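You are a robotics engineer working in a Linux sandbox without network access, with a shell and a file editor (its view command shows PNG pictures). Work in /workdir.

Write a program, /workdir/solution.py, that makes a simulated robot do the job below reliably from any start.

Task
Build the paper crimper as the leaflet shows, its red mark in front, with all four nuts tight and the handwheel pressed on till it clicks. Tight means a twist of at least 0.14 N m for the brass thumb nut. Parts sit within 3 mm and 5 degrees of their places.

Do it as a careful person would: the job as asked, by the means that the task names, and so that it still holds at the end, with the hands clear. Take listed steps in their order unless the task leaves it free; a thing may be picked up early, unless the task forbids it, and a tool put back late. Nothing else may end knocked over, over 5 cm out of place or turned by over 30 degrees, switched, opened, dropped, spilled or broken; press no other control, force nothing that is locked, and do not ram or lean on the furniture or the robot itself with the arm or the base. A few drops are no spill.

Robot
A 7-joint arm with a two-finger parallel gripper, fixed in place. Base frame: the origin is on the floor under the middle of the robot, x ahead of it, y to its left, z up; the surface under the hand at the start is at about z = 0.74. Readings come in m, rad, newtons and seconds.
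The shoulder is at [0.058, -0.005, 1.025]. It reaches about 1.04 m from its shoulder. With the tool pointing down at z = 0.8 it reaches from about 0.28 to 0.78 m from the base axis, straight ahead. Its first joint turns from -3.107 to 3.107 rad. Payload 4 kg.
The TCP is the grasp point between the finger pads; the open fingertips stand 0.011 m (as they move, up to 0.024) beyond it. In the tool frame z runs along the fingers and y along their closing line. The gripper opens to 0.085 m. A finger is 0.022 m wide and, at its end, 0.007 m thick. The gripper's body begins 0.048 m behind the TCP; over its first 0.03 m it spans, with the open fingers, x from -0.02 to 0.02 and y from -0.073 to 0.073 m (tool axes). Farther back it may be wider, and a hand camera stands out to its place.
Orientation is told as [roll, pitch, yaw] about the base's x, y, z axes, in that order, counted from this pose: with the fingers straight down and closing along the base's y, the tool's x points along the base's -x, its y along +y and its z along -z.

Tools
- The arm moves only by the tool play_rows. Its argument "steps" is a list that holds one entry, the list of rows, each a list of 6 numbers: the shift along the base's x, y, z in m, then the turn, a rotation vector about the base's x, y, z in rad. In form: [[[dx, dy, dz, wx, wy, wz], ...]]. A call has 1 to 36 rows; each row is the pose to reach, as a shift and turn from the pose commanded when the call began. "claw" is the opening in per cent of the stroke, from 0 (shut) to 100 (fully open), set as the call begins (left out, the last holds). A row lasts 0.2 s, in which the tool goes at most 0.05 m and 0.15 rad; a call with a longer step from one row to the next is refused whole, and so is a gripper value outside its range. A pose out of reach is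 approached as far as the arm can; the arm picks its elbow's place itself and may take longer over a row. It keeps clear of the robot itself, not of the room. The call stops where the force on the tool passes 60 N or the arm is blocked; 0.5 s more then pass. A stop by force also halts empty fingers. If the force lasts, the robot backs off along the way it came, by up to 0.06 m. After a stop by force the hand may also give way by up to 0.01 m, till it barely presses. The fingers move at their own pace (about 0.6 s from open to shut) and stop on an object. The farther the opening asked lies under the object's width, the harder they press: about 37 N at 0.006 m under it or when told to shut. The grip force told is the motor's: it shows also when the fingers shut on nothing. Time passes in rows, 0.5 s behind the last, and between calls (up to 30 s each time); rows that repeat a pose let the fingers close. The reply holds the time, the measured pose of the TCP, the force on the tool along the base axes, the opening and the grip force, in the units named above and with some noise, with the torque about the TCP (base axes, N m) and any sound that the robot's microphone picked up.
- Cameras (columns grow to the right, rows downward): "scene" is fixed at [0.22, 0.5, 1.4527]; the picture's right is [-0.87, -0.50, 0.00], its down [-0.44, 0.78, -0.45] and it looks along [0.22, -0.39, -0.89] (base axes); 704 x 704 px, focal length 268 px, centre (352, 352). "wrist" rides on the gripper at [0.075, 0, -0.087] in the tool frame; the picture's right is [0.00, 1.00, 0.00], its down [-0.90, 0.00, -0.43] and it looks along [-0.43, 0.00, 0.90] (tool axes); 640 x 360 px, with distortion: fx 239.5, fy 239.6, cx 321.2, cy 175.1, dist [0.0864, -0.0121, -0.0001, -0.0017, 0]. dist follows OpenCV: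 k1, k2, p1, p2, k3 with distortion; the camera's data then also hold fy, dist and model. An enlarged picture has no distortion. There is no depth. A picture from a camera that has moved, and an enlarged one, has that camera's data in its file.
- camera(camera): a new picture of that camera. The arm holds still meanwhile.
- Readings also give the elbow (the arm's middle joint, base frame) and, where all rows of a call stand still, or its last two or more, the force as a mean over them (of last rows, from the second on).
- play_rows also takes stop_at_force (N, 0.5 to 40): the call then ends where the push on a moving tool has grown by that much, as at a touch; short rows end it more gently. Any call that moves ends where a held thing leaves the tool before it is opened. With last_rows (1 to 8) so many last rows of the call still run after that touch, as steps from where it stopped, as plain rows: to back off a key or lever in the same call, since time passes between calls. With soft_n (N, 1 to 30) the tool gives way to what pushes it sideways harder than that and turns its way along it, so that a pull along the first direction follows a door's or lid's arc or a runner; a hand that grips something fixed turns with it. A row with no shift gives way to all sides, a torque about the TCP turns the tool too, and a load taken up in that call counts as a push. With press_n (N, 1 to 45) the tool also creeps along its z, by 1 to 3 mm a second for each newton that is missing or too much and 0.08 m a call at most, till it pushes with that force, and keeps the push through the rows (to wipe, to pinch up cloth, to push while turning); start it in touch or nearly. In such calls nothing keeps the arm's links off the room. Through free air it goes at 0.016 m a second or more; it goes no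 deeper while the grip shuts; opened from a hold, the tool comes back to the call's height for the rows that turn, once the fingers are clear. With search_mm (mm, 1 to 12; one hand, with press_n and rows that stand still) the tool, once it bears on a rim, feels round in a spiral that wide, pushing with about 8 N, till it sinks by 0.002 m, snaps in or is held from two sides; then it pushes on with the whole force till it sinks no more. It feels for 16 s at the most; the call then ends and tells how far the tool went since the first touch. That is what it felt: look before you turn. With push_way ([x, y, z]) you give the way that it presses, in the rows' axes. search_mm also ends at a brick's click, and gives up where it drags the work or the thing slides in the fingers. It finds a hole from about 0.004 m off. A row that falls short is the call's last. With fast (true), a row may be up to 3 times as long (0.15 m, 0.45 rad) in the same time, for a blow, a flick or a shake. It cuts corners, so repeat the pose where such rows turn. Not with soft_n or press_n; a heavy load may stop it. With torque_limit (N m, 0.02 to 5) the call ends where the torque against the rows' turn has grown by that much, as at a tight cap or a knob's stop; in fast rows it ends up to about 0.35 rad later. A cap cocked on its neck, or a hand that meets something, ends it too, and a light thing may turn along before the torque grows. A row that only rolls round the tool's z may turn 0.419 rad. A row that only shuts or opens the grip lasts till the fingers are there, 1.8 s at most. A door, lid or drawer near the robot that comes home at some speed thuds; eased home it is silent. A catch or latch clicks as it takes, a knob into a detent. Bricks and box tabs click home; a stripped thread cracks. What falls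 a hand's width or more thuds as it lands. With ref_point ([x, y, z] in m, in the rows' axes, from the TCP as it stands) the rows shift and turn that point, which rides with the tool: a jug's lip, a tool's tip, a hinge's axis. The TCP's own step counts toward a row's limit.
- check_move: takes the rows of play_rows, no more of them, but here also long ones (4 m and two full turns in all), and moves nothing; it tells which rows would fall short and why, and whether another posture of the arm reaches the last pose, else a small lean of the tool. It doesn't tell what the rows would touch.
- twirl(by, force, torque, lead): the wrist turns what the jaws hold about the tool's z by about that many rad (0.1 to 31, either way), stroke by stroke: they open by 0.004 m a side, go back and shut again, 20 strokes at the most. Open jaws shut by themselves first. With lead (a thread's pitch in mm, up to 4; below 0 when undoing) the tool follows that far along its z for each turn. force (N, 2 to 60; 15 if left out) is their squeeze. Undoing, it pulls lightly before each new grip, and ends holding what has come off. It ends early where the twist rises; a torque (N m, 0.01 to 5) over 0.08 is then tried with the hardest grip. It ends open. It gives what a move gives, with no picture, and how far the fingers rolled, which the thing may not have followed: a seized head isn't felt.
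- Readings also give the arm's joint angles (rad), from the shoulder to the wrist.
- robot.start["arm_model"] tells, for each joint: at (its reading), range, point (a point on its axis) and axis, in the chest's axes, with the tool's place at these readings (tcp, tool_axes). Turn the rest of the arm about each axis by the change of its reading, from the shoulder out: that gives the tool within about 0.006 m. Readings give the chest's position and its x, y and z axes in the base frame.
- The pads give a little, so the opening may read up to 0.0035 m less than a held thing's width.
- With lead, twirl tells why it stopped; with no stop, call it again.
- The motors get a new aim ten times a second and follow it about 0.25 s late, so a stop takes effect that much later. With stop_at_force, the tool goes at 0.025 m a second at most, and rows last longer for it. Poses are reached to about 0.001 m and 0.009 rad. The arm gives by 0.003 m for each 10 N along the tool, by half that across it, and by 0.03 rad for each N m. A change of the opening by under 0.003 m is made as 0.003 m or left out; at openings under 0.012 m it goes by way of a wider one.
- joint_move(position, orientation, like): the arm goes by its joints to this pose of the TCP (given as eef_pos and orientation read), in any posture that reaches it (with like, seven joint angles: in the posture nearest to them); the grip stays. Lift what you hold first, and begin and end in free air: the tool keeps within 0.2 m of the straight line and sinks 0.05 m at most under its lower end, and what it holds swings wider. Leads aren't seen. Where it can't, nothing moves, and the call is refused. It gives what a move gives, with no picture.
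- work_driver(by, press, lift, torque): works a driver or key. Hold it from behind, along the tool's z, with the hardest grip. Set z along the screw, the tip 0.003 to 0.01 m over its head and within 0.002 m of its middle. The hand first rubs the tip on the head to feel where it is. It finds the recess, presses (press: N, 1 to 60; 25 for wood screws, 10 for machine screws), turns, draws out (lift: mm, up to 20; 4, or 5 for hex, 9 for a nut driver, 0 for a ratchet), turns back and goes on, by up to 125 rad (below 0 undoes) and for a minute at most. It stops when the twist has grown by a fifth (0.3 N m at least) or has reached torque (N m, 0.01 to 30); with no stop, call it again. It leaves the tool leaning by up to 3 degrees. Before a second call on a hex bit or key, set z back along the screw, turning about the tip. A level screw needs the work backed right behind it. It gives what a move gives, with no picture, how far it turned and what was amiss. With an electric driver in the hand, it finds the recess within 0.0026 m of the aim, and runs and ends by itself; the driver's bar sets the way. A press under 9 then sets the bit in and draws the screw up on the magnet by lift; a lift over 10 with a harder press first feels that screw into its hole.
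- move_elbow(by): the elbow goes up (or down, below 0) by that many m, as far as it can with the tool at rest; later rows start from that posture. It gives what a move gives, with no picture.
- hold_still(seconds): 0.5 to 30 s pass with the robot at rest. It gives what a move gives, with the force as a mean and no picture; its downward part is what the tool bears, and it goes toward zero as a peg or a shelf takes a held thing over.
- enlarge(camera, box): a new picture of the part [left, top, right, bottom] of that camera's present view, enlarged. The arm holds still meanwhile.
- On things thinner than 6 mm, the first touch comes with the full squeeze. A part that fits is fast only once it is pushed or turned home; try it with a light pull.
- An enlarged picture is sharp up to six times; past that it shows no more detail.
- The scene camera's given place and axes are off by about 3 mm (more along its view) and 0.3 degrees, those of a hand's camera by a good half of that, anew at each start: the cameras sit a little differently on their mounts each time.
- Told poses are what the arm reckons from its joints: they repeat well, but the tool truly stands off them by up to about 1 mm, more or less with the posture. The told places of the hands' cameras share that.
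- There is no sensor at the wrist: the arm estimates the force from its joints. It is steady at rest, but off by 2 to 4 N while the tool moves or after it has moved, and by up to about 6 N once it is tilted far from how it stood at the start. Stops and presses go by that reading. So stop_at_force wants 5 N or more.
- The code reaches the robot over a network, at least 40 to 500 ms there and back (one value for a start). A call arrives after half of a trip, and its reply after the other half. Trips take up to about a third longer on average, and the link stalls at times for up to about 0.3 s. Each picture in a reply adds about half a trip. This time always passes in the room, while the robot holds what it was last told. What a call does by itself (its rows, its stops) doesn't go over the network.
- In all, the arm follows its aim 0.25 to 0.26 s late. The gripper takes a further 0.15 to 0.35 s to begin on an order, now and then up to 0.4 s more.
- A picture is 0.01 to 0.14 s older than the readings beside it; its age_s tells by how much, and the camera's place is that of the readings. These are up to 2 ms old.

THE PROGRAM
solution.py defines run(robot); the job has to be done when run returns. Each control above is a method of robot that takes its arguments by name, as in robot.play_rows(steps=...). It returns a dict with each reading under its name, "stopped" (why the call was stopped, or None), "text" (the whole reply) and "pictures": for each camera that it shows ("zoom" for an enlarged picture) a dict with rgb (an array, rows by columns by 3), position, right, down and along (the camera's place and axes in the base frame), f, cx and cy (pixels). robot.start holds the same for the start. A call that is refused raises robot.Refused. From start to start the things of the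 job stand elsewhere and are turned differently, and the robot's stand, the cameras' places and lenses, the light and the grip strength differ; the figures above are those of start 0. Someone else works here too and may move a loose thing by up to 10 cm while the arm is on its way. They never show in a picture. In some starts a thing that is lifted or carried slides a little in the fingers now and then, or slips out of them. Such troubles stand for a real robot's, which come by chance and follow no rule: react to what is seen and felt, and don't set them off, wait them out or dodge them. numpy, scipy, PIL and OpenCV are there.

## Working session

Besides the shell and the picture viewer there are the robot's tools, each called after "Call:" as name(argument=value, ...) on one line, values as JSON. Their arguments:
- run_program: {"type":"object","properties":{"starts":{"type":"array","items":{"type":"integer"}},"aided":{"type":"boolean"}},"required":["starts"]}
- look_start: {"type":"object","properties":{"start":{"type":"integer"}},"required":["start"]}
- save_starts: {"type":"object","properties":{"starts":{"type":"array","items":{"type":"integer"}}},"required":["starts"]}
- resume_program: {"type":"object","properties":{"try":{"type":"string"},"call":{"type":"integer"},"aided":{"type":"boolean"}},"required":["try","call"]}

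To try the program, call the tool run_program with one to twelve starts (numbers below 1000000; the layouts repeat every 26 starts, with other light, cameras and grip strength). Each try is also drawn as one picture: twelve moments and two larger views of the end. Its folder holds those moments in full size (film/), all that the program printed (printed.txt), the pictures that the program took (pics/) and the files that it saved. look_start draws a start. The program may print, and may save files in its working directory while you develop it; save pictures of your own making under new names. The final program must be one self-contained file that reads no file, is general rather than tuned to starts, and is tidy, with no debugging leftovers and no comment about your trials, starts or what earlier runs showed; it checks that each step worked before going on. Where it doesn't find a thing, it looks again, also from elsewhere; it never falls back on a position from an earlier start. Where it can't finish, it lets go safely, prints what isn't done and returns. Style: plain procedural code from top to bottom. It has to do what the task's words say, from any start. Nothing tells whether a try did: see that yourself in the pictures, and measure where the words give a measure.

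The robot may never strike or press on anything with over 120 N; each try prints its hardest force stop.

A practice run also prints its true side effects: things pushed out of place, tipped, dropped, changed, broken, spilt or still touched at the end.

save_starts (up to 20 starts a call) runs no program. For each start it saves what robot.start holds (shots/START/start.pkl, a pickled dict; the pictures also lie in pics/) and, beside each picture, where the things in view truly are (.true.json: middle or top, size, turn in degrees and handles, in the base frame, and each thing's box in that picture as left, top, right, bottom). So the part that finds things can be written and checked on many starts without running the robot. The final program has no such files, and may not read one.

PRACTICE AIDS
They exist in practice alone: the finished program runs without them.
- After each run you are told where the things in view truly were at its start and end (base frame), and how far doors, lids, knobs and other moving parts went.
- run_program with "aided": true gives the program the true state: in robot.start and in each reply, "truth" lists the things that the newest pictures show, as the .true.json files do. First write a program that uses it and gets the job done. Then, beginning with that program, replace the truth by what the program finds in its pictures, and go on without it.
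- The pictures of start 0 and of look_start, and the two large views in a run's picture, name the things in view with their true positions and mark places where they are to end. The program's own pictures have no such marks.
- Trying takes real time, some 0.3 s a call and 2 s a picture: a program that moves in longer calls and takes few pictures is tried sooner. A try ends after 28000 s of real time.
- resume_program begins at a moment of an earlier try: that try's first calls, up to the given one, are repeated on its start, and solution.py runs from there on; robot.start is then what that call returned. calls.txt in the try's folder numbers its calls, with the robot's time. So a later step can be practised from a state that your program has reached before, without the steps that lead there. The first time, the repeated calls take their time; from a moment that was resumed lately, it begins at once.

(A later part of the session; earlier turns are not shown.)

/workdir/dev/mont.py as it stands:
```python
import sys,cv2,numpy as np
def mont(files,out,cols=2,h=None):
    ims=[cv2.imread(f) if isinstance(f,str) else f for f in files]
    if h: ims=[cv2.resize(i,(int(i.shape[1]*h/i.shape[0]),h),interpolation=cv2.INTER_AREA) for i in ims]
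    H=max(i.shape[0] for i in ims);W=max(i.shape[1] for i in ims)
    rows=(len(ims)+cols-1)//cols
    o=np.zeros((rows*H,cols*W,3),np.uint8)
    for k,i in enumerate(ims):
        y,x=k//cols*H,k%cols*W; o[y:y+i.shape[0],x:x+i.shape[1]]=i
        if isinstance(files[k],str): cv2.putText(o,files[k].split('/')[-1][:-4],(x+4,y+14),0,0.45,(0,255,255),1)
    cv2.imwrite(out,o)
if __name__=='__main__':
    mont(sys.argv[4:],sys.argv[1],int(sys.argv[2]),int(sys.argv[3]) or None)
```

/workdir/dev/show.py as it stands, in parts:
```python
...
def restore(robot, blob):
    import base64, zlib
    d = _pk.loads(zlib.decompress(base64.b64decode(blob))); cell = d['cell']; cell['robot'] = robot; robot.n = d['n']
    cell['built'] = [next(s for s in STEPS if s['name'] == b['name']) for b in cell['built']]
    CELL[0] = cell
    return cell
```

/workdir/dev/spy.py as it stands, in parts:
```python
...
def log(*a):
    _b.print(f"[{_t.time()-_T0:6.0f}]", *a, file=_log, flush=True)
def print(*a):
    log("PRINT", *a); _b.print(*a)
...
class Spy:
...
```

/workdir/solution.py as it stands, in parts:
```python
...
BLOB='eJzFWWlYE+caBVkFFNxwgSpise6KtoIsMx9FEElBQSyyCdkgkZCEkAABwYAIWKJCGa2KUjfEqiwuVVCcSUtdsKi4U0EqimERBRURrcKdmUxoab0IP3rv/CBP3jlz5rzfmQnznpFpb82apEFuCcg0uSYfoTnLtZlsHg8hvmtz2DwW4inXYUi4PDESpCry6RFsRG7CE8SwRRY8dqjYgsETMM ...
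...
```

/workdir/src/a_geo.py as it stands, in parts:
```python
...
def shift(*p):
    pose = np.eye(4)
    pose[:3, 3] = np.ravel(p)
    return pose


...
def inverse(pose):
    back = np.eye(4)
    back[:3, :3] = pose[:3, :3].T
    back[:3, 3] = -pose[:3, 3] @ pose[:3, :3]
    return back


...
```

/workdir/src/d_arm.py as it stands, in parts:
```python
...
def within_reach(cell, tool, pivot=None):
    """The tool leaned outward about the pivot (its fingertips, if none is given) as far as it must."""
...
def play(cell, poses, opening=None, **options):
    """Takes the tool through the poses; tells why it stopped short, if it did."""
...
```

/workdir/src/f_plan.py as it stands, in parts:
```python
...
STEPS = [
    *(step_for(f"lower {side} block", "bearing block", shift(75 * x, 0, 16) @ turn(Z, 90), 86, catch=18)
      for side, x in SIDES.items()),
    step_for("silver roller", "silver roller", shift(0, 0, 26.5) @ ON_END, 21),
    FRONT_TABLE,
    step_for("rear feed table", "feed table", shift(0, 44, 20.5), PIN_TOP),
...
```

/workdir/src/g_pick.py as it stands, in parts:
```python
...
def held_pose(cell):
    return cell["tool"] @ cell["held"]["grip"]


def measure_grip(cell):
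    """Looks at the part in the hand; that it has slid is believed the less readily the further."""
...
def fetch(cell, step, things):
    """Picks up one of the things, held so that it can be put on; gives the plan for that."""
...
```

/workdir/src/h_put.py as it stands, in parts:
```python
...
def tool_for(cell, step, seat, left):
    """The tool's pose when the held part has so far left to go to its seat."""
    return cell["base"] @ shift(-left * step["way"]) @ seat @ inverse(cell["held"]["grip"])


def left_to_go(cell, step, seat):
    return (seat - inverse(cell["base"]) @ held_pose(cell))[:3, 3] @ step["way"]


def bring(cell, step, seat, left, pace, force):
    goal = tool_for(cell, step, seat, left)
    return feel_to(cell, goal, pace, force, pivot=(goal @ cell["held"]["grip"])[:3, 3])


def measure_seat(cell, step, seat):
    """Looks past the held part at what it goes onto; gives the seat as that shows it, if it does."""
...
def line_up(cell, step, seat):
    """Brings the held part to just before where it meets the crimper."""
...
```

```bash
cd /workdir; cat src/g_pick.py src/h_put.py src/i_run.py
```

```text
# ---------------------------------------------------------------- picking up and setting down

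SQUEEZE = 8


def holding(cell):
    return bool(cell["held"]) and -6 < cell["width"] - cell["held"]["width"] < 2


def look_closely(cell, thing, span):
    """Measures a loose thing from where the hand is."""
    screens = solids_in(crimper(cell) + [other for other in cell["loose"] if other is not thing])
    view = view_of(cell, corners_of(solids_of(thing["kind"], thing["pose"])), span + 4)
    seen = identify(cell, view, thing["kind"], thing["pose"], span, screens, 0.7)
    show(view, "look", [(seen["kind"], seen["pose"])], screens, f"{seen['score']:.2f} moved {step_between(thing['pose'], seen['pose'])[:3]}")  # DEV
    if seen["score"] < 0.35:
        raise Trouble(f"the {thing['kind']} is not where it was")
    thing.update(seen)


def between_pads(kind, grip):
    """A part's pose in the hand once the pads have squared it up and centred it."""
    across = grip[1, :3]
    if "round" in SHAPES[kind]:
        square = unit(across * (1, 1, 0))
    else:
        square = np.round(across)
    square = grip[:3, :3] @ square
    return nudged(grip, np.r_[0, -grip[1, 3], 0, np.cross(square, Y)])


def pick_up(cell, plan):
    """Takes the plan's thing; gives False, with the hand above it, if it no longer lies as planned."""
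    thing, width, planned = plan["thing"], plan["width"], plan["thing"]["pose"]
    opening = min(STROKE, width + plan["gap"])
    grasp = within_reach(cell, planned @ plan["grasp"])
    top = corners_of(solids_of(thing["kind"], planned))[:, 2].max()
    back = (top + 22 - apply(grasp, fingertip(opening) * Z)[2]) / -grasp[2, 2]
    travel(cell, within_reach(cell, grasp @ shift(-back * Z)), opening)
    look_closely(cell, thing, 6)
    change = step_between(planned, thing["pose"])
    if "round" in SHAPES[thing["kind"]]:
        change[3:] = unit(np.cross(planned[:3, 2], thing["pose"][:3, 2])) * np.radians(angle_between(planned[:3, 2], thing["pose"][:3, 2]))
    if np.linalg.norm(change[:3]) > 4 or np.linalg.norm(change[3:]) > 0.2:
        return False
    thing["pose"] = nudged(planned, change)
    grasp = within_reach(cell, thing["pose"] @ plan["grasp"])
    for left, pace in ((back - 16, 5), (4, 4), (0, 2)):
        if not feel_to(cell, grasp @ shift(-left * Z), pace, 10):
            raise Trouble(f"the fingers met something on the way to the {thing['kind']}")
    grip = between_pads(thing["kind"], inverse(cell["tool"]) @ thing["pose"])
    set_opening(cell, width - SQUEEZE)
    cell["held"] = dict(kind=thing["kind"], grip=grip, width=width, origin=thing["pose"])
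    if not holding(cell):
        raise Trouble(f"the fingers missed the {thing['kind']}")
    cell["loose"] = [other for other in cell["loose"] if other is not thing]
    if not feel_to(cell, shift(thing.get("way out", 15 * Z)) @ cell["tool"], 5, 20):
        raise Trouble(f"the {thing['kind']} did not come free")
    return True


def held_pose(cell):
    return cell["tool"] @ cell["held"]["grip"]


def measure_grip(cell):
    """Looks at the part in the hand; that it has slid is believed the less readily the further."""
    kind = cell["held"]["kind"]
    if not holding(cell):
        raise Trouble(f"the {kind} slipped out of the fingers")
    view = view_of(cell, corners_of(solids_of(kind, held_pose(cell))), 12)
    shape, tool, guess, slack = SHAPES[kind], cell["tool"], held_pose(cell), (3, 0.2, 3, 0.3, 10, 0.3)
    poses = [fit([view], shape, guess, (0.6, 0.2, 0.3, 0.3, 1, 0.3), tool, reaches=REACHES[4:])[0]]
    for start in [guess] + likely_poses(view, shape, guess, slack, 10, tool, turns=24):
        poses.append(fit([view], shape, guess, slack, tool, start=start, reaches=REACHES[1:])[0])
    slides = [np.linalg.norm(step_between(guess, pose) * (1, 1, 1, 20, 20, 20)) for pose in poses]
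    scores = [evidence(view, kind, pose) - 0.07 * np.sqrt(min(slide, 5)) for pose, slide in zip(poses, slides)]
    pose = poses[np.argmax(scores)]
    show(view, "grip", [(kind, pose)], (), f"{max(scores):.2f} #{np.argmax(scores)} change {step_between(cell['held']['grip'], inverse(tool) @ pose) * (1, 1, 1, 57.3, 57.3, 57.3)}")  # DEV
    cell["held"]["grip"] = inverse(tool) @ pose


def let_go(cell, gap):
    """Opens the fingers by the gap and draws them back off the part."""
    part = dict(kind=cell["held"]["kind"], pose=held_pose(cell), score=1.0)
    set_opening(cell, cell["held"]["width"] + gap)
    cell["held"] = None
    feel_to(cell, cell["tool"] @ shift(-28 * Z), 5, 15)
    return part


def set_down(cell, goal):
    travel(cell, within_reach(cell, shift(20 * Z) @ goal @ inverse(cell["held"]["grip"])))
    measure_grip(cell)
    tool = goal @ inverse(cell["held"]["grip"])
    if feel_to(cell, shift(3 * Z) @ tool, 5, 8):
        feel_to(cell, shift(-1 * Z) @ tool, 1, 5)
    cell["loose"].append(let_go(cell, 10))


def roominess(cell, thing):
    return distances(apply(thing["pose"], SHAPES[thing["kind"]]["edges"][::4, :3]), obstacles(cell, thing)).min()


def fetch(cell, step, things):
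    """Picks up one of the things, held so that it can be put on; gives the plan for that."""
    for thing in sorted(things, key=lambda thing: -roominess(cell, thing) - 50 * (thing["score"] > SURE)):
        for _ in range(6):
            spot = thing["pose"][:3, 3]
            travel(cell, raised(cell, viewpoint(cell, spot, 200, heading(spot), (0, -0.15, 1))), STROKE)
            look_closely(cell, thing, 10)
            plan = choose_plan(cell, step, thing)
            log("plan", plan and {k: v for k, v in plan.items() if k in ("width", "cost", "gap", "release", "direct")})  # DEV
            if not plan:
                break
            if pick_up(cell, plan):
                if plan["direct"]:
                    return plan
                set_down(cell, plan["goal"])
                thing = cell["loose"][-1]
    raise Trouble(f"no {step['kind']} was found that the hand can take")


# ---------------------------------------------------------------- putting parts on
# A seat is the pose on the base that the held part is to take.

TWIST = 0.2


def tool_for(cell, step, seat, left):
    """The tool's pose when the held part has so far left to go to its seat."""
    return cell["base"] @ shift(-left * step["way"]) @ seat @ inverse(cell["held"]["grip"])


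def left_to_go(cell, step, seat):
    return (seat - inverse(cell["base"]) @ held_pose(cell))[:3, 3] @ step["way"]


def bring(cell, step, seat, left, pace, force):
    goal = tool_for(cell, step, seat, left)
    return feel_to(cell, goal, pace, force, pivot=(goal @ cell["held"]["grip"])[:3, 3])


def measure_seat(cell, step, seat):
    """Looks past the held part at what it goes onto; gives the seat as that shows it, if it does."""
    above = raised(cell, tool_for(cell, step, seat, step["entry"] + 10))
    inward = np.copysign(60, above[:3, 1] @ (cell["base"] - above)[:3, 3])
    travel(cell, within_reach(cell, raised(cell, above @ shift(-45, inward, 0))))
    anchor, spot = step["anchor"], seat[:3, 3] - step["entry"] * step["way"]
    posts = [foot + height * Z for feet, height in ((STUDS, STUD_TOP), (PINS, PIN_TOP)) for foot in feet]
    posts = sorted(posts, key=lambda post: np.linalg.norm(post - spot))[:4]
    view = view_of(cell, apply(cell["base"], posts + [spot, spot * (1, 1, 0)]), 14)
    held, parts = solids_of(cell["held"]["kind"], held_pose(cell)), crimper(cell)
    screens = held + solids_in(parts[1:])
    base, match = fit([view], SHAPES["base"], cell["base"], (0.7, 0.7, 0.4, 0.01, 0.01, 0.2), screens=screens, reaches=REACHES[2:])
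    show(view, "base", [("base", base)], screens, f"{match:.2f} change {step_between(cell['base'], base) * (1, 1, 1, 57.3, 57.3, 57.3)}")  # DEV
    if match < 0.25:
        return None
    cell["base"] = base
    if not anchor:
        return seat
    view = view_of(cell, apply(base, [spot - 12 * Z]), 30)
    screens = held + solids_in(part for part, built in zip(parts[1:], cell["built"]) if built is not anchor)
    pose, match = fit([view], SHAPES[anchor["kind"]], base @ anchor["pose"], (0.5, 0.5, 0.05, 0.01, 0.01, 0.2), screens=screens, reaches=REACHES[3:])
    show(view, "anchor", [(anchor["kind"], pose)], screens, f"{match:.2f} change {step_between(base @ anchor['pose'], pose) * (1, 1, 1, 57.3, 57.3, 57.3)}")  # DEV
    return shift(apply(inverse(base) @ pose @ inverse(anchor["pose"]), step["pose"][:3, 3]) - seat[:3, 3]) @ seat


def line_up(cell, step, seat):
    """Brings the held part to just before where it meets the crimper."""
    entry = step["entry"]
    travel(cell, within_reach(cell, raised(cell, tool_for(cell, step, seat, entry + 10))))
    measure_grip(cell)
    if room_cost(cell, tool_for(cell, step, seat, 0), cell["held"]["width"], [4], obstacles(cell), -1.5)[1] is None:
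        raise Trouble(f"the {step['kind']} has slid too far in the fingers")
    if np.linalg.norm((tool_for(cell, step, seat, entry + 10) - cell["tool"])[:3, 3]) > 12:
        if not bring(cell, step, seat, entry + 10, 5, 10):
            raise Trouble(f"something is in the way of the {step['name']}")
        measure_grip(cell)
    for left in (entry + 5, entry + 1.5):
        bring(cell, step, seat, left, 2, 8)
    log("lined up", (inverse(cell["base"]) @ held_pose(cell) - seat)[:3, 3])  # DEV


def wiggle(cell, step, seat):
    """Circles with a part that has caught, pressing it on a little more each turn."""
    way = cell["base"][:3, :3] @ step["way"]
    start = tool_for(cell, step, seat, left_to_go(cell, step, seat))
    poses = [shift(growth * (1.8 * spoke + 2.0 * way)) @ start
             for growth, spoke in zip(np.linspace(0.3, 1, 18), np.tile(spokes(way, 6), (3, 1)))]
    play(cell, [within_reach(cell, pose) for pose in poses + [shift(2 * way) @ start]], stop_at_force=12)


def slide_on(cell, step, seat):
    """Slides the lined-up part on, slowly where it may catch; tells whether it went all the way."""
    free, end = step["entry"] - step["catch"], step["thread"]
    stages = [(free + 7, 1.2, 8), (free, 1, 8), (end + 4, 4, 12), (end - 5, 0.8, 6)]
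    for _ in range(4):
        for left, pace, force in stages:
            if left < left_to_go(cell, step, seat) - 2 and not bring(cell, step, seat, left, pace, force):
                break
        log("left", left_to_go(cell, step, seat), (inverse(cell["base"]) @ held_pose(cell) - seat)[:3, 3], cell["force"])  # DEV
        if not holding(cell) or left_to_go(cell, step, seat) < end + 3.5:
            return holding(cell)
        wiggle(cell, step, seat)
    return False


def press_home(cell, step, seat):
    """Presses the wheel on, harder each time; tells whether it has clicked or withstands a light pull."""
    for force in (10, 16, 22):
        if not clicked(cell):
            bring(cell, step, seat, -2 - force / 2.5, 0.5, force)
    return clicked(cell) or not bring(cell, step, seat, 6, 1, 7)


def clicked(cell):
    return any("snap" in sound or "click" in sound for sound in cell["heard"])


def put_on(cell, step, plan):
    seat = inverse(cell["base"]) @ plan["goal"]
    for _ in range(4):
        measured = measure_seat(cell, step, seat)
        if measured is None:
            find_base(cell)
            continue
        line_up(cell, step, measured)
        cell["heard"] = []
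        if slide_on(cell, step, measured) and (step["kind"] != "handwheel" or press_home(cell, step, measured)):
            cell["wheel fast"] = step["kind"] == "handwheel"
            let_go(cell, plan["release"])
            move(cell, within_reach(cell, raised(cell, shift(15 * Z) @ cell["tool"])), 20)
            return
        if not holding(cell) or not bring(cell, step, measured, step["entry"] + 10, 4, 20):
            break
    raise Trouble(f"the {step['name']} did not go on")


def find_on_crimper(cell, step):
    """The step's part as it shows at its place or on the way there; None if it doesn't."""
    kind, screens = step["kind"], solids_in(crimper(cell))
    seat, way = cell["base"] @ step["pose"], cell["base"][:3, :3] @ step["way"]
    for angle in (None, -50, 50):
        if angle is not None:
            travel(cell, raised(cell, viewpoint(cell, seat[:3, 3], 220, heading(seat[:, 3]) + angle)), STROKE)
        corners = corners_of(solids_of(kind, seat))
        view = view_of(cell, np.vstack([corners, corners - (step["entry"] if angle else step["thread"]) * way]), 10)
        found = []
        for left in range(0, int(step["entry"]) + 1, 3):
            pose, _ = fit([view], SHAPES[kind], shift(-left * way) @ seat, (0.6, 0.6, 1, 1, 1, 1), screens=screens, reaches=REACHES[3:])
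            score = evidence(view, kind, pose, screens) - 0.1 * (left > step["thread"])
            left = (seat - pose)[:3, 3] @ way
            found.append({"kind": kind, "pose": pose, "score": score, "left": left, "way out": (left - step["entry"] - 5) * way})
        part = max(found, key=lambda part: part["score"])
        show(view, "check", [(kind, part["pose"])], screens, f"{part['score']:.2f} left {part['left']:.1f} off {step_between(seat, part['pose']) * (1, 1, 1, 57.3, 57.3, 57.3)} {np.array([p['score'] for p in found])}")  # DEV
        if part["score"] > 0.2:
            return part
    return None


def is_on(cell, step, part):
    return bool(part) and part["left"] < step["thread"] + 3 and (step["kind"] != "handwheel" or cell["wheel fast"])


def tighten(cell, step, nut):
    """Stands the hand upright round the nut on its stud and turns it till the twist is reached."""
    middle = apply(cell["base"], step["pose"][:3, 3] + np.clip(nut["left"], 0, step["thread"]) * Z)
    tool = tool_at(middle + (fingertip(22) - 1.5) * Z, stance(cell, cell["tool"])[0])
    travel(cell, within_reach(cell, shift(16 * Z) @ tool), 32)
    if not feel_to(cell, tool, 2, 8):
        raise Trouble(f"the fingers met something on the way to the {step['name']}")
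    for _ in range(5):
        stopped = command(cell, "twirl", by=31, lead=1, force=15, torque=TWIST)
        log("twirl", stopped, cell["robot"].last["text"].splitlines()[12:14], "left", (cell["tool"] - tool)[2, 3] + nut["left"])  # DEV
        if stopped:
            break
    feel_to(cell, cell["tool"] @ shift(-28 * Z), 5, 15)
    move(cell, within_reach(cell, raised(cell, shift(15 * Z) @ cell["tool"])), 20)
    nut = find_on_crimper(cell, step)
    if "torque asked" not in (stopped or "") or not nut or nut["left"] > 2.5:
        raise Trouble(f"the {step['name']} is not tight")


# ---------------------------------------------------------------- the job

def new_cell(robot):
    start = robot.start
    wrist = start["pictures"]["wrist"]
    cell = dict(robot=robot, held=None, built=[], loose=[], holders=None, heard=[], correction=SAME, cast=np.zeros(2),
                shoulder=1000 * np.add(start["arm_model"]["point"][1], start["chest position"]),
                lens=dict(f=wrist["f"], centre=np.array([wrist["cx"], wrist["cy"]])))
    cell["wheel fast"] = False
    take_in(cell, start)
    cell["mount"] = inverse(cell["tool"]) @ camera_pose(wrist)
    return cell


def free_hand(cell):
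    """Empties and raises the hand after a mishap; a part that it still holds is put back."""
    if holding(cell) and feel_to(cell, raised(cell, cell["tool"]), 5, 20):
        try:
            set_down(cell, cell["held"]["origin"])
        except Trouble:
            if holding(cell):
                feel_to(cell, shift(-150 * Z) @ cell["tool"], 3, 6)
    cell["held"] = None
    if cell["width"] < STROKE - 2:
        set_opening(cell, cell["width"] + 8)
    if raised(cell, cell["tool"])[2, 3] > cell["tool"][2, 3] + 1:
        feel_to(cell, cell["tool"] @ shift(-20 * Z), 5, 15)
        feel_to(cell, raised(cell, cell["tool"]), 5, 20)


def attempt(cell, step, afresh):
    """One try at a step; afresh, it first looks where everything now is."""
    part = None
    if afresh:
        free_hand(cell)
        find_base(cell)
        part = find_on_crimper(cell, step)
    if not part and (afresh or not cell["loose"]):
        survey(cell)
        for t in cell["loose"]: log("   ", t["kind"], ps(t["pose"]), round(t["score"], 2))  # DEV
    if not is_on(cell, step, part):
        things = [part] if part else [thing for thing in cell["loose"] if thing["kind"] == step["kind"]]
        put_on(cell, step, fetch(cell, step, things))
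        part = find_on_crimper(cell, step)
        if not is_on(cell, step, part):
            raise Trouble(f"the {step['name']} is not in its place")
    if step["thread"]:
        tighten(cell, step, part)


def carry_out(cell, step):
    checkpoint(cell, len(cell["built"])); log("=====", step["name"])  # DEV
    for tries in range(6):
        try:
            attempt(cell, step, tries > 0)
            cell["built"].append(step)
            return
        except Trouble as trouble:
            mishap = trouble
            print("TROUBLE", step["name"], trouble); checkpoint(cell, f"{len(cell['built'])}t{tries}")  # DEV
    raise mishap


def run(robot):
    robot = Spy(robot)  # DEV
    cell = new_cell(robot)
    CELL[0] = cell  # DEV
    try:
        get_bearings(cell)
        for step in STEPS:
            carry_out(cell, step)
        print("The paper crimper is built.")
    except Trouble as trouble:
        print(f"Stopped because {trouble}. Not done:", ", ".join(step["name"] for step in STEPS[len(cell["built"]):]))
    if "base" in cell:
        free_hand(cell)
        play(cell, leg(cell, cell["tool"], within_reach(cell, shift(80 * Z) @ cell["tool"])))
```

```bash
cd /workdir; cat dev/build.py dev/ed.py dev/spy.py dev/show.py dev/blob.py dev/lg.sh dev/m.sh; cat /tmp/t10.py; ls dev runs
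```

```text
import sys,glob
s=''.join(open(f).read() for f in sorted(glob.glob('/workdir/src/*.py')))
if len(sys.argv)==1: s=''.join(l for l in s.splitlines(True) if not l.rstrip().endswith('# DEV'))
for f in sys.argv[1:]: s+=open('/workdir/dev/'+f).read() if f.endswith('.py') else f+'\n'
compile(s,'solution.py','exec')
open('/workdir/solution.py','w').write(s); print(len(s.split('\n')),'lines')
def sub(f,a,b):
    f='/workdir/src/'+f; s=open(f).read(); assert s.count(a)==1,(f,a,s.count(a)); open(f,'w').write(s.replace(a,b))
def func(f,name,new):
    """replace a top-level function"""
    import re
    f='/workdir/src/'+f; s=open(f).read()
    m=re.search(r'^(@[^\n]*\n)?def '+name+r'\(.*?(?=\n\n\n|\Z)',s,re.S|re.M); assert m,name
    new=new.strip('\n')
    if new: s=s[:m.start()]+new+('\n' if m.end()==len(s) else '')+s[m.end():]
    else: s=s[:m.start()-2]+s[m.end()+1:]
    open(f,'w').write(s)


# ================= development only =================
import builtins as _b, pickle as _pk, time as _t, traceback as _tb
_log = open("log.txt", "w")
_T0 = _t.time()
def log(*a):
    _b.print(f"[{_t.time()-_T0:6.0f}]", *a, file=_log, flush=True)
def print(*a):
    log("PRINT", *a); _b.print(*a)
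import warnings; warnings.filterwarnings("ignore")
np.set_printoptions(precision=2, suppress=True, linewidth=200)
def ps(P): return f"{P[:3,3].round(2)} rpy {Rotation.from_matrix(P[:3,:3]).as_euler('xyz',degrees=True).round(1)}"
_STD = ('clock','eef_pos','orientation','ft_force','moment','gripper_width','grasp_force','joint angles','elbow','chest position','chest axes',"joints allow a turn about the tool's z of")
class Spy:
    def __init__(self, robot):
        self._r = robot; self.start = robot.start; self.Refused = robot.Refused; self.n = 0
    def __getattr__(self, name):
        def call(**kw):
            self.n += 1
            short = {k: (f"{len(v[0])} rows to {(np.array(v[0][-1])*[1000,1000,1000,57.3,57.3,57.3]).round(1)}" if k == 'steps' else v) for k, v in kw.items()}
            try:
                r = getattr(self._r, name)(**kw)
            except self.Refused as e:
                log(f"#{self.n}", name, short, "REFUSED", e); raise
            if 'eef_pos' in r:
                extra = [l for l in r['text'].split('\n') if l.split(':')[0] not in _STD]
                log(f"#{self.n}", name, short, f"-> t={r['clock']} p={(1000*np.array(r['eef_pos'])).round(1)} o={np.degrees(r['orientation']).round(1)} F={r['ft_force']} M={r['moment']} w={1000*r['gripper_width']:.1f} g={r['grasp_force']} q={r['joint angles']}", r['stopped'] or '', extra or '')
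            else:
                log(f"#{self.n}", name, short, [(k, p['rgb'].shape, p['f']) for k, p in r.get('pictures', {}).items()])
            self.last = r
            return r
        return call
import os as _os
_shown = [0]
def show(view, tag, items, screens=(), text=""):
    _shown[0] += 1
    im = np.clip(view['image'][:, :, ::-1] * 1.15, 0, 255).astype(np.uint8).copy()
    for kind, pose in items:
        pts, n, gap, w = match_edges(view, SHAPES[kind] if isinstance(kind, str) else kind, pose, 0.35, screens)
        for u, ww in zip(project(view, pts)[0], w):
            cv2.circle(im, (int(u[0] * 16), int(u[1] * 16)), 14, (0, 255, 0) if ww > 0.3 else (0, 0, 255), -1, cv2.LINE_AA, 4)
    cv2.putText(im, f"{_shown[0]} {tag} {text[:5]}", (4, 18), 0, .6, (0, 255, 255), 2)
    cv2.imwrite(f"v{_shown[0]:03d}_{tag}.jpg", im, [cv2.IMWRITE_JPEG_QUALITY, 85])
    v = dict(view); v['image'] = view['image'].astype(np.float16)
    if KEEP: _pk.dump(dict(view=v, items=items, screens=screens, cell={k: x for k, x in CELL[0].items() if k != 'robot'}), open(f"v{_shown[0]:03d}_{tag}.pkl", 'wb'))
    log(f"v{_shown[0]:03d}", tag, [(k if isinstance(k, str) else 'shape', ps(p)) for k, p in items], text)
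KEEP = True
CELL = [None]
def checkpoint(cell, name):
    log("CHECKPOINT", name, "call", cell['robot'].n)
    _pk.dump(dict(n=cell['robot'].n, cell={k: v for k, v in cell.items() if k != 'robot'}), open(f"cp_{name}.pkl", 'wb'))
def restore(robot, blob):
    import base64, zlib
    d = _pk.loads(zlib.decompress(base64.b64decode(blob))); cell = d['cell']; cell['robot'] = robot; robot.n = d['n']
    cell['built'] = [next(s for s in STEPS if s['name'] == b['name']) for b in cell['built']]
    CELL[0] = cell
    return cell
import sys,base64,zlib
print("BLOB=%r"%base64.b64encode(zlib.compress(open(f'/workdir/runs/{sys.argv[1]}/cp_{sys.argv[2]}.pkl','rb').read())).decode())
#!/bin/bash
# lg.sh run from to [calls]  : compact log
f=/workdir/runs/$1/log.txt
sed -n "/$2/,/$3/p" $f | { if [ -z "$4" ]; then grep -v "^\[ *[0-9]*\] #"; else grep -v "enlarge"; fi; } | sed -E "s/ q=\[[^]]*\]//; s/play_rows \{'steps': //; s/'stop_at_force'/saf/; s/np.float64//; s/^\[ *[0-9]*\] //; s/\[\('[a-z ]*', '//; s/'\)\]//; s/  +/ /g; s/\[ /[/g; s/the force on the tool changed by as much as asked/FORCE/; s/([0-9]\.[0-9][0-9])[0-9]+/\1/g" | cut -c1-${W:-220}
#!/bin/bash
# m.sh run cols height n1 n2 ...
r=$1; c=$2; h=$3; shift 3; f=""
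for n in "$@"; do f="$f $(ls /workdir/runs/$r/v$(printf %03d $n)_*.jpg 2>/dev/null)"; done
rm -f /tmp/a.png; python3 /workdir/dev/mont.py /tmp/a.png $c $h $f
exec(open('dev/dv.py').read())
for s in map(int,sys.argv[1:]):
    cell=pickle.load(open(f'/tmp/cell{s}.pkl','rb'))
    cell['holders']=[so for t in cell['loose'] for so in holders_of(t)]
    for t in cell['loose']:
        if t['kind'] in('thumb nut','guide peg') and abs(t['pose'][2,2])>.9: t['pose']=resting(t['kind'],shift(t['pose'][:3,3]),floor_under(cell,t['pose'][:3,3]))
    out=[]
    for step in STEPS:
        for k in range(2):
            t0=time.time()
            p=choose_plan(cell,step,[t for t in cell['loose'] if t['kind']==step['kind']][0])
            if p is None: out.append(f"\n  {step['name']}: NONE ({time.time()-t0:.0f}s)\n"); break
            a=p['thing']['pose']@p['grasp']; b=p['goal']@p['grasp']
            d=f"{step['name']}: c{p['cost']:.0f} w{p['width']} gap{p['gap']}/{p['release']} tilt {angle_between(a[:3,2],-Z):.0f}/{angle_between(b[:3,2],-Z):.0f} wind {stance(cell,a)[2]:.0f}/{stance(cell,b)[2]:.0f} tip {apply(inverse(cell['base'])@b,fingertip(p['width'])*Z)[2]:.0f} {'' if p['direct'] else 'SETDOWN'} ({time.time()-t0:.0f}s)"
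            if len(sys.argv)==2 or p['cost']>11 or not p['direct'] or time.time()-t0>4: out.append(d)
            if p['direct']: cell['loose']=[t for t in cell['loose'] if t is not p['thing']]; break
            p['thing']['pose']=unspun(step['kind'],p['goal'])
        cell['built'].append(step)
    print('START',s,'\n   '.join(['']+out))
dev:
blob.py
build.py
dv.py
e1.py
e10.py
e2.py
e3.py
e4.py
e5.py
e6.py
e7.py
e8.py
e9.py
ed.py
geo.py
lg.sh
lib0.py
m.sh
measure.py
measure2.py
measure3.py
mont.py
show.py
spy.py
stat.py
vis0.py

runs:
002_start0
003_start0
004_start0
005_start0
006_start0
007_start0
007_start1
007_start10
007_start11
007_start2
007_start3
007_start4
007_start5
007_start6
007_start7
007_start8
007_start9
008_start0
008_start1
009_start0
009_start1
009_start3
009_start6
010_start1
011_start0
012_start0
013_start0
014_start1
014_start2
014_start3
014_start4
014_start5
015_start4
```

```bash
cd /workdir; cat dev/e9.py dev/e10.py dev/stat.py dev/dv.py; ls runs/014_start4 | head -50; ls /tmp/*.pkl
```

```text
def run(robot):
    robot=Spy(robot)
    try:
        cell=restore(robot,BLOB); cell['heard']=[]; cell['wheel fast']=False
        cell['held']=None
        step=STEPS[10]
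        feel_to(cell,cell['tool']@shift(-28*Z),5,15)
        move(cell, within_reach(cell, raised(cell, shift(15 * Z) @ cell["tool"])), 20)
        nut=find_on_crimper(cell,step)
        tighten(cell,step,nut); cell['built'].append(step)
        find_base(cell)
        for step in STEPS[15:]+[STEPS[14]]:
            carry_out(cell,step)
    except Exception:
        log(_tb.format_exc()); print(_tb.format_exc()[-300:])
def star(cell, step, seat, size=2.5, press=2.0):
    way = cell["base"][:3, :3] @ step["way"]
    start = shift(press * way) @ tool_for(cell, step, seat, left_to_go(cell, step, seat))
    sweep = (0.5, 1, 1, 0.33, -0.33, -1, -1, -0.5, 0)
    poses = [shift(size * part * spoke) @ start for spoke in spokes(way, 8)[[0, 2, 1, 3]] for part in sweep]
    play(cell, [within_reach(cell, pose) for pose in poses])
def run(robot):
    robot=Spy(robot)
    try:
        cell=restore(robot,BLOB)
        step=STEPS[1]
        plan=fetch(cell,step,[t for t in cell['loose'] if t['kind']==step['kind']])
        seat=measure_seat(cell,step,inverse(cell['base'])@plan['goal']); line_up(cell,step,seat)
        methods={'circle':lambda s:wiggle(cell,step,s),'star2.5':lambda s:star(cell,step,s),'star2/1.3':lambda s:star(cell,step,s,2.0,1.3),'star3.2':lambda s:star(cell,step,s,3.2,2.0)}
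        for k in range(8):
            for name,m in methods.items():
                off=shift(0.9*spokes(Z,8)[k])@seat
                bring(cell,step,off,78,3,20)
                if bring(cell,step,off,67,1,8) and left_to_go(cell,step,seat)<69.5:
                    log('RES',k,name,'free'); continue
                a=left_to_go(cell,step,seat); m(off); b=left_to_go(cell,step,seat)
                bring(cell,step,off,66,1,8)
                log('RES',k,name,round(a,1),round(b,1),round(left_to_go(cell,step,seat),1),'OK' if left_to_go(cell,step,seat)<69.5 else 'STUCK')
        measure_grip(cell)
    except Exception:
        log(_tb.format_exc()); print(_tb.format_exc()[-300:])
import sys,re,glob,collections
import numpy as np
np.set_printoptions(precision=2,suppress=True,linewidth=200)
S=collections.defaultdict(list); notes=[]
for f in sorted(sum([glob.glob(f'/workdir/runs/{r}*/log.txt') for r in sys.argv[1:]],[])):
    run=f.split('/')[-2]; step=''; lefts=0
    for l in open(f):
        l=l[9:].strip()
        if l.startswith('====='): step=l[6:]; lefts=0
        kind=re.sub(r'lower |upper |left |right |front |rear ','',step)
        m=re.match(r"v(\d+) (\w+) .*\)\] (-?[\d.]+) (.*)",l)
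        if m:
            n,tag,sc,rest=m.groups(); sc=float(sc)
            S[tag,kind].append((sc,run[-2:].strip('t')+':'+n))
            v=re.search(r'(change|off|moved) \[([^]]*)\]',rest); v=np.array(v.group(2).split(),float) if v else None
            if tag=='grip' and (np.abs(v[:3]).max()>1.5 or np.abs(v[3:]).max()>3): notes.append(f'{run} {step} v{n} grip {sc} {v}')
            if tag in('base','anchor') and np.abs(v[:3]).max()>1.2: notes.append(f'{run} {step} v{n} {tag} {sc} {v}')
            if tag=='check' and kind!='nut' and sc>0.2 and (np.abs(v[:3]).max()>1.5): notes.append(f'{run} {step} v{n} check {sc} {v}')
        if l.startswith('left '):
            lefts+=1; x=float(l.split()[1]); S['left',kind].append((x,run[-2:]))
            if lefts>1 or (x>1.5 and kind!='nut') or x<-2.2: notes.append(f'{run} {step} {re.sub(" +"," ",l)[:10]} #{lefts}')
        if l.startswith('plan {'):
            c=float(re.search(r'float64\(([\d.]+)',l).group(1))
            if c>13 or 'False' in l: notes.append(f'{run} {step} plan {c:.0f} {"setdown" if "False" in l else ""}')
for k in sorted(S):
    v=sorted(S[k]); print(f'{k[0]:7s}{k[1]:14s} n={len(v):3d} med {np.median([a for a,_ in v]):.2f} max {v[-1][0]:.2f} low',' '.join(f'{a:.2f}({b})' for a,b in v[:4]))
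last=None
for n in notes:
    if n!=last: print(n)
    last=n
import sys,glob,pickle,json,time; sys.path.insert(0,'/workdir/dev')
from mont import mont
for _f in sorted(glob.glob('/workdir/src/*.py')): exec(compile(open(_f).read(),_f,'exec'))
import warnings; warnings.filterwarnings("ignore")
np.set_printoptions(precision=2,suppress=True,linewidth=170)
def canvas(view,gain=1.15): return np.clip(view['image'][:,:,::-1]*gain,0,255).astype(np.uint8).copy()
def draw(view,shape,pose,im=None,screens=(),label=None):
    if im is None: im=canvas(view)
    pts,n,gap,w=match_edges(view,shape,pose,0.35,screens)
    for u,ww in zip(project(view,pts)[0],w):
        cv2.circle(im,(int(u[0]*16),int(u[1]*16)),12,(0,255,0) if ww>0.3 else (0,0,255),-1,cv2.LINE_AA,4)
    if label: cv2.putText(im,label,tuple(int(x) for x in project(view,pose[:3,3])[0]),0,.4,(0,255,255),1)
    return im
def ps(P): return f"{P[:3,3].round(1)} rpy {Rotation.from_matrix(P[:3,:3]).as_euler('xyz',degrees=True).round(1)}"
def load(run):
    d=pickle.load(open(f'/workdir/runs/{run}/data.pkl','rb')); cell=d['cell']; views={}
    for e in d['data']:
        fingers=[s for p in finger_poses(e['w']) for s in placed(FINGER,e['tool']@p)]
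        views.setdefault(e['tag'],[]).append(dict(make_view(e['pic'],SAME,fingers),tool=e['tool'],w=e['w']))
    return cell,views
def truth(s):
    out=[]
    for f in glob.glob(f'/workdir/shots/{s}/pics/*.true.json'):
        for t in json.load(open(f))['things']:
            if not any(t['name']==o['name'] and t['centre']==o['centre'] for o in out): out.append(t)
    return out
def lv(run,n):
    d=pickle.load(open(glob.glob(f'/workdir/runs/{run}/v{n:03d}_*.pkl')[0],'rb')); d['view']['image']=d['view']['image'].astype(np.float32); return d
DEG=np.array((1,1,1,57.3,57.3,57.3))
def log(*a): pass
def show(*a): pass
calls.txt
cp_0.pkl
cp_1.pkl
cp_10.pkl
cp_11.pkl
cp_12.pkl
cp_13.pkl
cp_14.pkl
cp_15.pkl
cp_16.pkl
cp_16t0.pkl
cp_16t1.pkl
cp_16t2.pkl
cp_16t3.pkl
cp_16t4.pkl
cp_16t5.pkl
cp_2.pkl
cp_3.pkl
cp_3t0.pkl
cp_4.pkl
cp_5.pkl
cp_6.pkl
cp_7.pkl
cp_8.pkl
cp_9.pkl
film
film.png
log.txt
pics
printed.txt
solution.py
v001_look.jpg
v001_look.pkl
v002_look.jpg
v002_look.pkl
v003_base.jpg
v003_base.pkl
v004_grip.jpg
v004_grip.pkl
v005_base.jpg
v005_base.pkl
v006_grip.jpg
v006_grip.pkl
v007_check.jpg
v007_check.pkl
v008_look.jpg
v008_look.pkl
v009_look.jpg
v009_look.pkl
v010_base.jpg
/tmp/cell0.pkl
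/tmp/cell1.pkl
/tmp/cell11.pkl
/tmp/cell2.pkl
/tmp/cell3.pkl
/tmp/cell4.pkl
/tmp/cell5.pkl
/tmp/cell6.pkl
/tmp/cell7.pkl
/tmp/cell8.pkl
/tmp/cell9.pkl
/tmp/eye.pkl
/tmp/prep0.pkl
/tmp/prep1.pkl
/tmp/prep11.pkl
/tmp/prep2.pkl
/tmp/prep3.pkl
/tmp/prep4.pkl
/tmp/prep5.pkl
/tmp/prep6.pkl
/tmp/prep7.pkl
/tmp/prep8.pkl
/tmp/prep9.pkl
```

View /workdir/runs/014_start4/film.png

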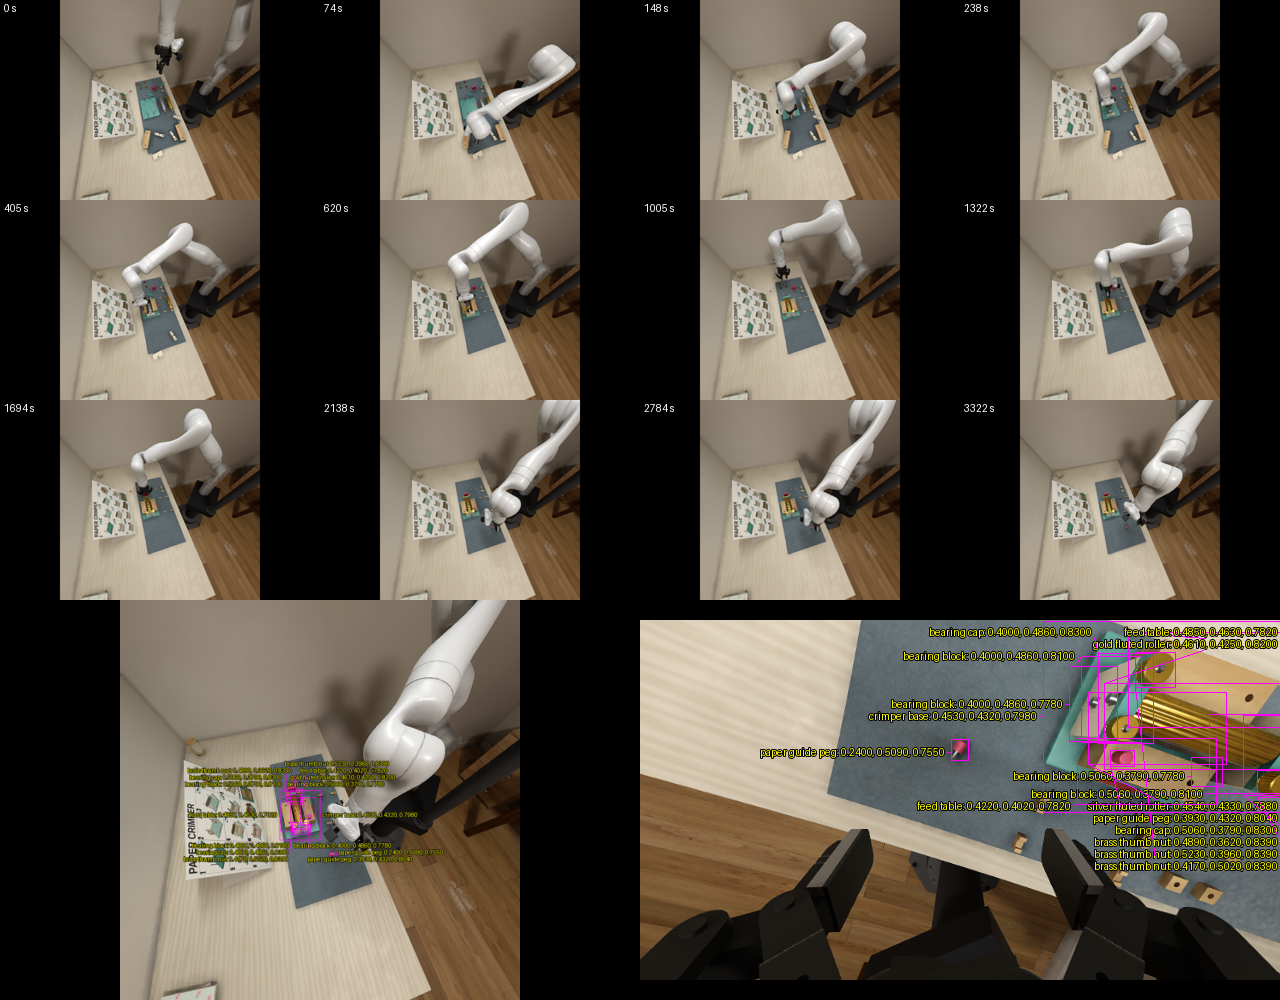

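```bash
cd /workdir; W=200 dev/lg.sh 014_start4 "CHECKPOINT 16 " "CHECKPOINT 16t1" | head -60; echo ------; W=220 dev/lg.sh 014_start5 "CHECKPOINT 9 " "CHECKPOINT 9t1" 1 | head -40
```

```text
CHECKPOINT 16 call 563
===== right peg
v110 look [729.74 364.6 745. ] rpy [180. 0. -39.5] 0.33 moved [0.9 1.77 -12.2 ]
PRINT TROUBLE right peg the guide peg is not where it was
CHECKPOINT 16t0 call 565
v111 refind [453.52 432.72 760.79] rpy [0. -0. -45.4] 0.37 [0.37] change [0.25 -0.63 -0.08 -0. -0. -0. ]
v112 refind [453.52 432.72 760.79] rpy [0. -0. -45.4] 0.37 [0.37] change [0.25 -0.63 -0.08 -0. -0. -0. ]
v113 check [451.73 371.91 808.79] rpy [0. 0. -45.4] 0.00 left 0.0 off [0.03 -0.01 0. 0. 0. 0. ] [0. -0.1 -0.1 -0.1 -0.1]
v114 check [451.7 371.93 808.78] rpy [0. -0. -45.4] 0.00 left -0.0 off [0. 0.01 -0. -0. 0. -0. ] [0. -0.1 -0.1 -0.1 -0.1]
v115 check [451.71 371.88 808.78] rpy [0. 0. -45.4] 0.00 left -0.0 off [0.01 -0.04 -0. 0.01 0. 0. ] [0. -0.1 -0.1 -0.1 -0.1]
 guide peg [730.64 365.22 745.1 ] rpy [180. 90. 48.1] 0.73
 peg stand [435.43 209.94 757.72] rpy [-7.4 15.2 -42.6] 0.59
 peg stand [470.47 174.74 757. ] rpy [-6.1 11.3 -39.9] 0.55
v116 look [729.84 364.85 745.1 ] rpy [180. 90. 48.7] 0.65 moved [-0.81 -0.37 0. ]
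plan {'width': 14, 'cost': (8.21), 'gap': 14, 'release': 8, 'direct': False}
v117 look [729.86 365.21 745.1 ] rpy [180. 90. 48.3] 0.63 moved [0.03 0.36 0. ]
v118 grip [192.43 482.72 774.51] rpy [-179. 87. 0.7] 0.57 #3 change [-0.42 0.04 -1.88 -0.01 2.88 0.05]
v119 look [191.47 481.03 753.1 ] rpy [-0. 90. 178.7] 0.83 moved [-0.24 -0.6 -1.37]
plan {'width': 14, 'cost': (5.26), 'gap': 14, 'release': 8, 'direct': False}
v120 look [192.33 480.69 754.54] rpy [180. 85.3 -1.3] 0.81 moved [0.86 -0.34 1.43]
v121 grip [192.17 482.37 772.94] rpy [-132. 89.7 77.8] 0.79 #0 change [-0.24 0.07 -0.07 0. -0.03 -0.01]
v122 look [191.62 482.51 754.42] rpy [180. 89.1 30.2] 0.81 moved [-0.65 0.28 -0.57]
plan {'width': 14, 'cost': (5.00), 'gap': 14, 'release': 8, 'direct': False}
v123 look [192.26 483.07 755.05] rpy [180. 85.8 29.6] 0.78 moved [0.65 0.56 0.63]
v124 grip [192.27 482.64 772.38] rpy [1.6 88.4 -148.3] 0.70 #1 change [-0.81 0.04 -0.65 -0. -1.77 -0.02]
v125 look [191.34 481.82 755.49] rpy [180. 89.4 30.1] 0.80 moved [-0.45 -0.13 0.35]
plan {'width': 14, 'cost': (5.02), 'gap': 14, 'release': 8, 'direct': False}
v126 look [192.14 482.33 755.21] rpy [180. 86.7 30. ] 0.73 moved [0.8 0.51 -0.28]
v127 grip [191.39 481.91 772.86] rpy [178.6 89.2 28.3] 0.70 #3 change [-1.07 0.04 -0.43 0. 0.66 0.02]
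v128 look [190.83 483.16 754.39] rpy [180. 88.7 29.9] 0.84 moved [-1.13 0.89 -0.93]
plan {'width': 14, 'cost': (4.98), 'gap': 14, 'release': 8, 'direct': False}
v129 look [191.79 483.67 755.1 ] rpy [180. 86. 29.7] 0.79 moved [0.96 0.51 0.71]
v130 grip [191.99 482.26 772.18] rpy [176.2 89.6 26.2] 0.74 #0 change [-0.87 0.11 -0.12 0. -0.04 0.03]
v131 look [190.85 481.53 754.37] rpy [180. 88.8 30.1] 0.81 moved [-0.74 -0.23 -1.29]
plan {'width': 14, 'cost': (4.99), 'gap': 14, 'release': 8, 'direct': False}
v132 look [191.43 481.97 755.13] rpy [180. 85.9 29.7] 0.79 moved [0.59 0.44 0.76]
v133 grip [191.76 483.15 772.37] rpy [147.8 89.6 -2.2] 0.64 #0 change [-0.69 0.09 -0.12 0.01 -0.03 0.08]
PRINT TROUBLE right peg no guide peg was found that the hand can take
CHECKPOINT 16t1 call 688
------
CHECKPOINT 9 call 250
===== right cap
#251 '8 rows to [159.6 -90.5 -8.7 6. -8.3 -31.4]', 'claw': 100.0} -> t=516.2 p=[759.8 268. 888.1] o=[-0.2 10.2 -160.4] F=[0.0, 0.8, 0.4] M=[0.04, 0.04, -0.13] w=85.0 g=0.0 
v051 look [792.03 280.75 752.28] rpy [-0. -0. 129.2] 0.76 moved [0.06 0.37 0. ]
plan None
PRINT TROUBLE right cap no bearing cap was found that the hand can take
CHECKPOINT 9t0 call 252
#253 '12 rows to [-262.6 172.9 135. -0.1 0.2 -32.2]'} -> t=527.6 p=[497.1 441.9 1023.1] o=[0. 9.8 167.3] F=[0.8, 0.6, 0.6] M=[0.01, 0.2, -0.09] w=85.0 g=0.1 
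#255 '16 rows to [59. -76.4 0.6 0.3 -0. 100.2]'} -> t=531.7 p=[556.2 365.4 1024. ] o=[-0.1 10.1 -92.6] F=[0.7, 2.3, 0.8] M=[-0.33, 0.12, -0.02] w=85.0 g=0.2 
v052 refind [558.62 427.55 762.94] rpy [0. 0. 141.2] 0.55 [0.55] change [-0.1 -0.03 -0.08 0. -0. -0. ]
v053 refind [558.62 427.55 762.94] rpy [0. 0. 141.2] 0.55 [0.55] change [-0.1 -0.03 -0.08 0. -0. -0. ]
v054 check [500.43 474.8 830.7 ] rpy [0.1 0. -128.6] 0.00 left -0.2 off [0.29 0.29 -0.24 -0.04 -0.05 0.12] [0. -0.1 -0.1 -0.1 -0.1 -0.1 -0.1 -0.1]
#258 '16 rows to [-117. 116.1 -72.5 -0.1 -0.1 -93.8]', 'claw': 100.0} -> t=538.3 p=[439.4 481.7 950.8] o=[-0.3 9.8 173.5] F=[-0.7, 0.6, 0.6] M=[0.07, -0.08, -0.03] w=85.0 g=0.1 
v055 check [500.37 474.45 830.63] rpy [-0.1 -0. -128.8] 0.00 left -0.3 off [0.23 -0.06 -0.31 0. 0.06 -0.02] [0. -0.1 -0.1 -0.1 -0.1 -0.09 -0.1 -0.1 ]
#260 '16 rows to [64.5 -67.5 0.3 -0. -0.2 99.9]', 'claw': 100.0} -> t=542.7 p=[503.8 413.3 951.3] o=[0. 10.3 -86.2] F=[0.2, 2.0, 1.4] M=[-0.22, -0.03, 0.02] w=85.0 g=0.0 
v056 check [500.31 474.52 830.57] rpy [-0. -0. -128.8] 0.00 left -0.4 off [0.17 0. -0.37 0.01 0.01 -0.08] [0. -0.1 -0.1 -0.1 -0.1 -0.09 -0.09 -0.09]
#262 '10 rows to [31.8 22.2 47.4 -0.2 0.1 -48.7]', 'claw': 100.0} -> t=545.9 p=[535.7 435.5 998.2] o=[0. 9.6 -135.1] F=[-0.5, 1.0, 0.9] M=[-0.04, -0.03, -0.14] w=85.0 g=0.0 
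#264 '10 rows to [183.5 -183.8 0.5 0.4 -0.2 0.1]', 'claw': 100.0} -> t=548.9 p=[719.4 251.6 999.2] o=[-0.2 10.1 -135.4] F=[-0.1, 1.5, 0.6] M=[-0.07, 0.04, -0.09] w=85.0 g=0.0 
#266 '8 rows to [-138.1 -137.7 -0.3 -0.1 0.1 0.4]', 'claw': 100.0} -> t=551.5 p=[580.8 114.2 999. ] o=[0. 10.2 -134.9] F=[-0.1, 1.5, 1.0] M=[-0.08, 0.12, -0.04] w=85.0 g=0.1 
#268 '10 rows to [-183.6 183.6 -0.6 0.1 0.2 0. ]', 'claw': 100.0} -> t=554.4 p=[396.9 298.1 998.6] o=[0. 10. -134.6] F=[1.2, 1.5, 1.7] M=[-0.17, 0.22, -0.11] w=85.0 g=0.0 
#270 '10 rows to [-183.9 183.3 -0. 0. 0.1 -0.3]', 'claw': 100.0} -> t=557.3 p=[213.4 481.2 997.9] o=[-0.2 10. -135.2] F=[-0.6, 0.7, 1.1] M=[-0.03, 0.06, -0.07] w=85.0 g=0.1 
#272 '8 rows to [137.8 138.1 0.5 -0.1 -0.1 0.3]', 'claw': 100.0} -> t=559.8 p=[351.7 619.3 998.5] o=[-0.5 10. -134.7] F=[-0.1, 2.0, 1.2] M=[-0.16, 0.07, -0.21] w=85.0 g=0.0 
 handwheel [596.5 225.81 773.28] rpy [-180. 90. 134.9] 0.6
 bearing cap [791.97 280.34 752.28] rpy [0. 0. 129.3] 0.75
 thumb nut [763.4 245.56 754.47] rpy [-2.8 -4.1 -56.9] 0.65
 thumb nut [721.02 203.31 753.58] rpy [-0. -0. -41.4] 0.47
 thumb nut [685.68 238.53 753.58] rpy [0. -0. -45.] 0.47
 thumb nut [728.04 281.22 753.58] rpy [-0. 0. -45.] 0.44
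 guide peg [542.51 146.5 767.28] rpy [-0. 0. -53.8] 0.57
 guide peg [423.47 505.7 767.28] rpy [-0. -0. -41.3] 0.5
 peg stand [504.32 206.59 759.67] rpy [-6.7 15. -42.4] 0.6
 peg stand [539.49 171.5 759.1 ] rpy [-6.1 11.4 -39.9] 0.58
#274 '17 rows to [408.1 -350.5 -110.1 -0.3 -0.2 -25.8]', 'claw': 100.0} -> t=578.5 p=[759.2 268.3 888.9] o=[0. 9.9 -160.5] F=[0.2, 0.9, 0.5] M=[0.03, 0.04, -0.08] w=85.0 g=0.1 
v057 look [791.84 280.47 752.28] rpy [-0. -0. 129.2] 0.76 moved [-0.13 0.13 0. ]
plan None
PRINT TROUBLE right cap no bearing cap was found that the hand can take
CHECKPOINT 9t1 call 275
```

```bash
cd /workdir; cat > dev/e11.py <<'EOF'
def run(robot):
    robot=Spy(robot)
    try:
        cell=restore(robot,BLOB)
        step=STEPS[1]
        plan=fetch(cell,step,[t for t in cell['loose'] if t['kind']==step['kind']])
        seat=measure_seat(cell,step,inverse(cell['base'])@plan['goal']); line_up(cell,step,seat)
        bring(cell,step,seat,75,1.2,8)
        for y in (-1.2,-0.8,-0.4,0,0.4,0.8,1.2):
            row=''
            for x in (-1.2,-0.8,-0.4,0,0.4,0.8,1.2):
                off=shift(x,y,0)@seat
                play(cell,[within_reach(cell,tool_for(cell,step,s,75)) for s in (inverse(cell['base'])@held_pose(cell)@shift(0,0,0),off,off)][1:])
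                ok=bring(cell,step,off,67.5,1,7)
                l=left_to_go(cell,step,seat); d=(inverse(cell['base'])@held_pose(cell)-seat)[:2,3]
                row+=f" {'O' if ok and l<69 else 'x'}{l:5.1f}"
                log('PECK',x,y,ok,round(l,2),d,cell['force'])
            log('RES',y,row)
        measure_grip(cell)
    except Exception:
        log(_tb.format_exc()); print(_tb.format_exc()[-300:])
EOF
python3 dev/build.py spy.py show.py "$(python3 dev/blob.py 014_start4 1)" e11.py
```

```text
1638 lines
```

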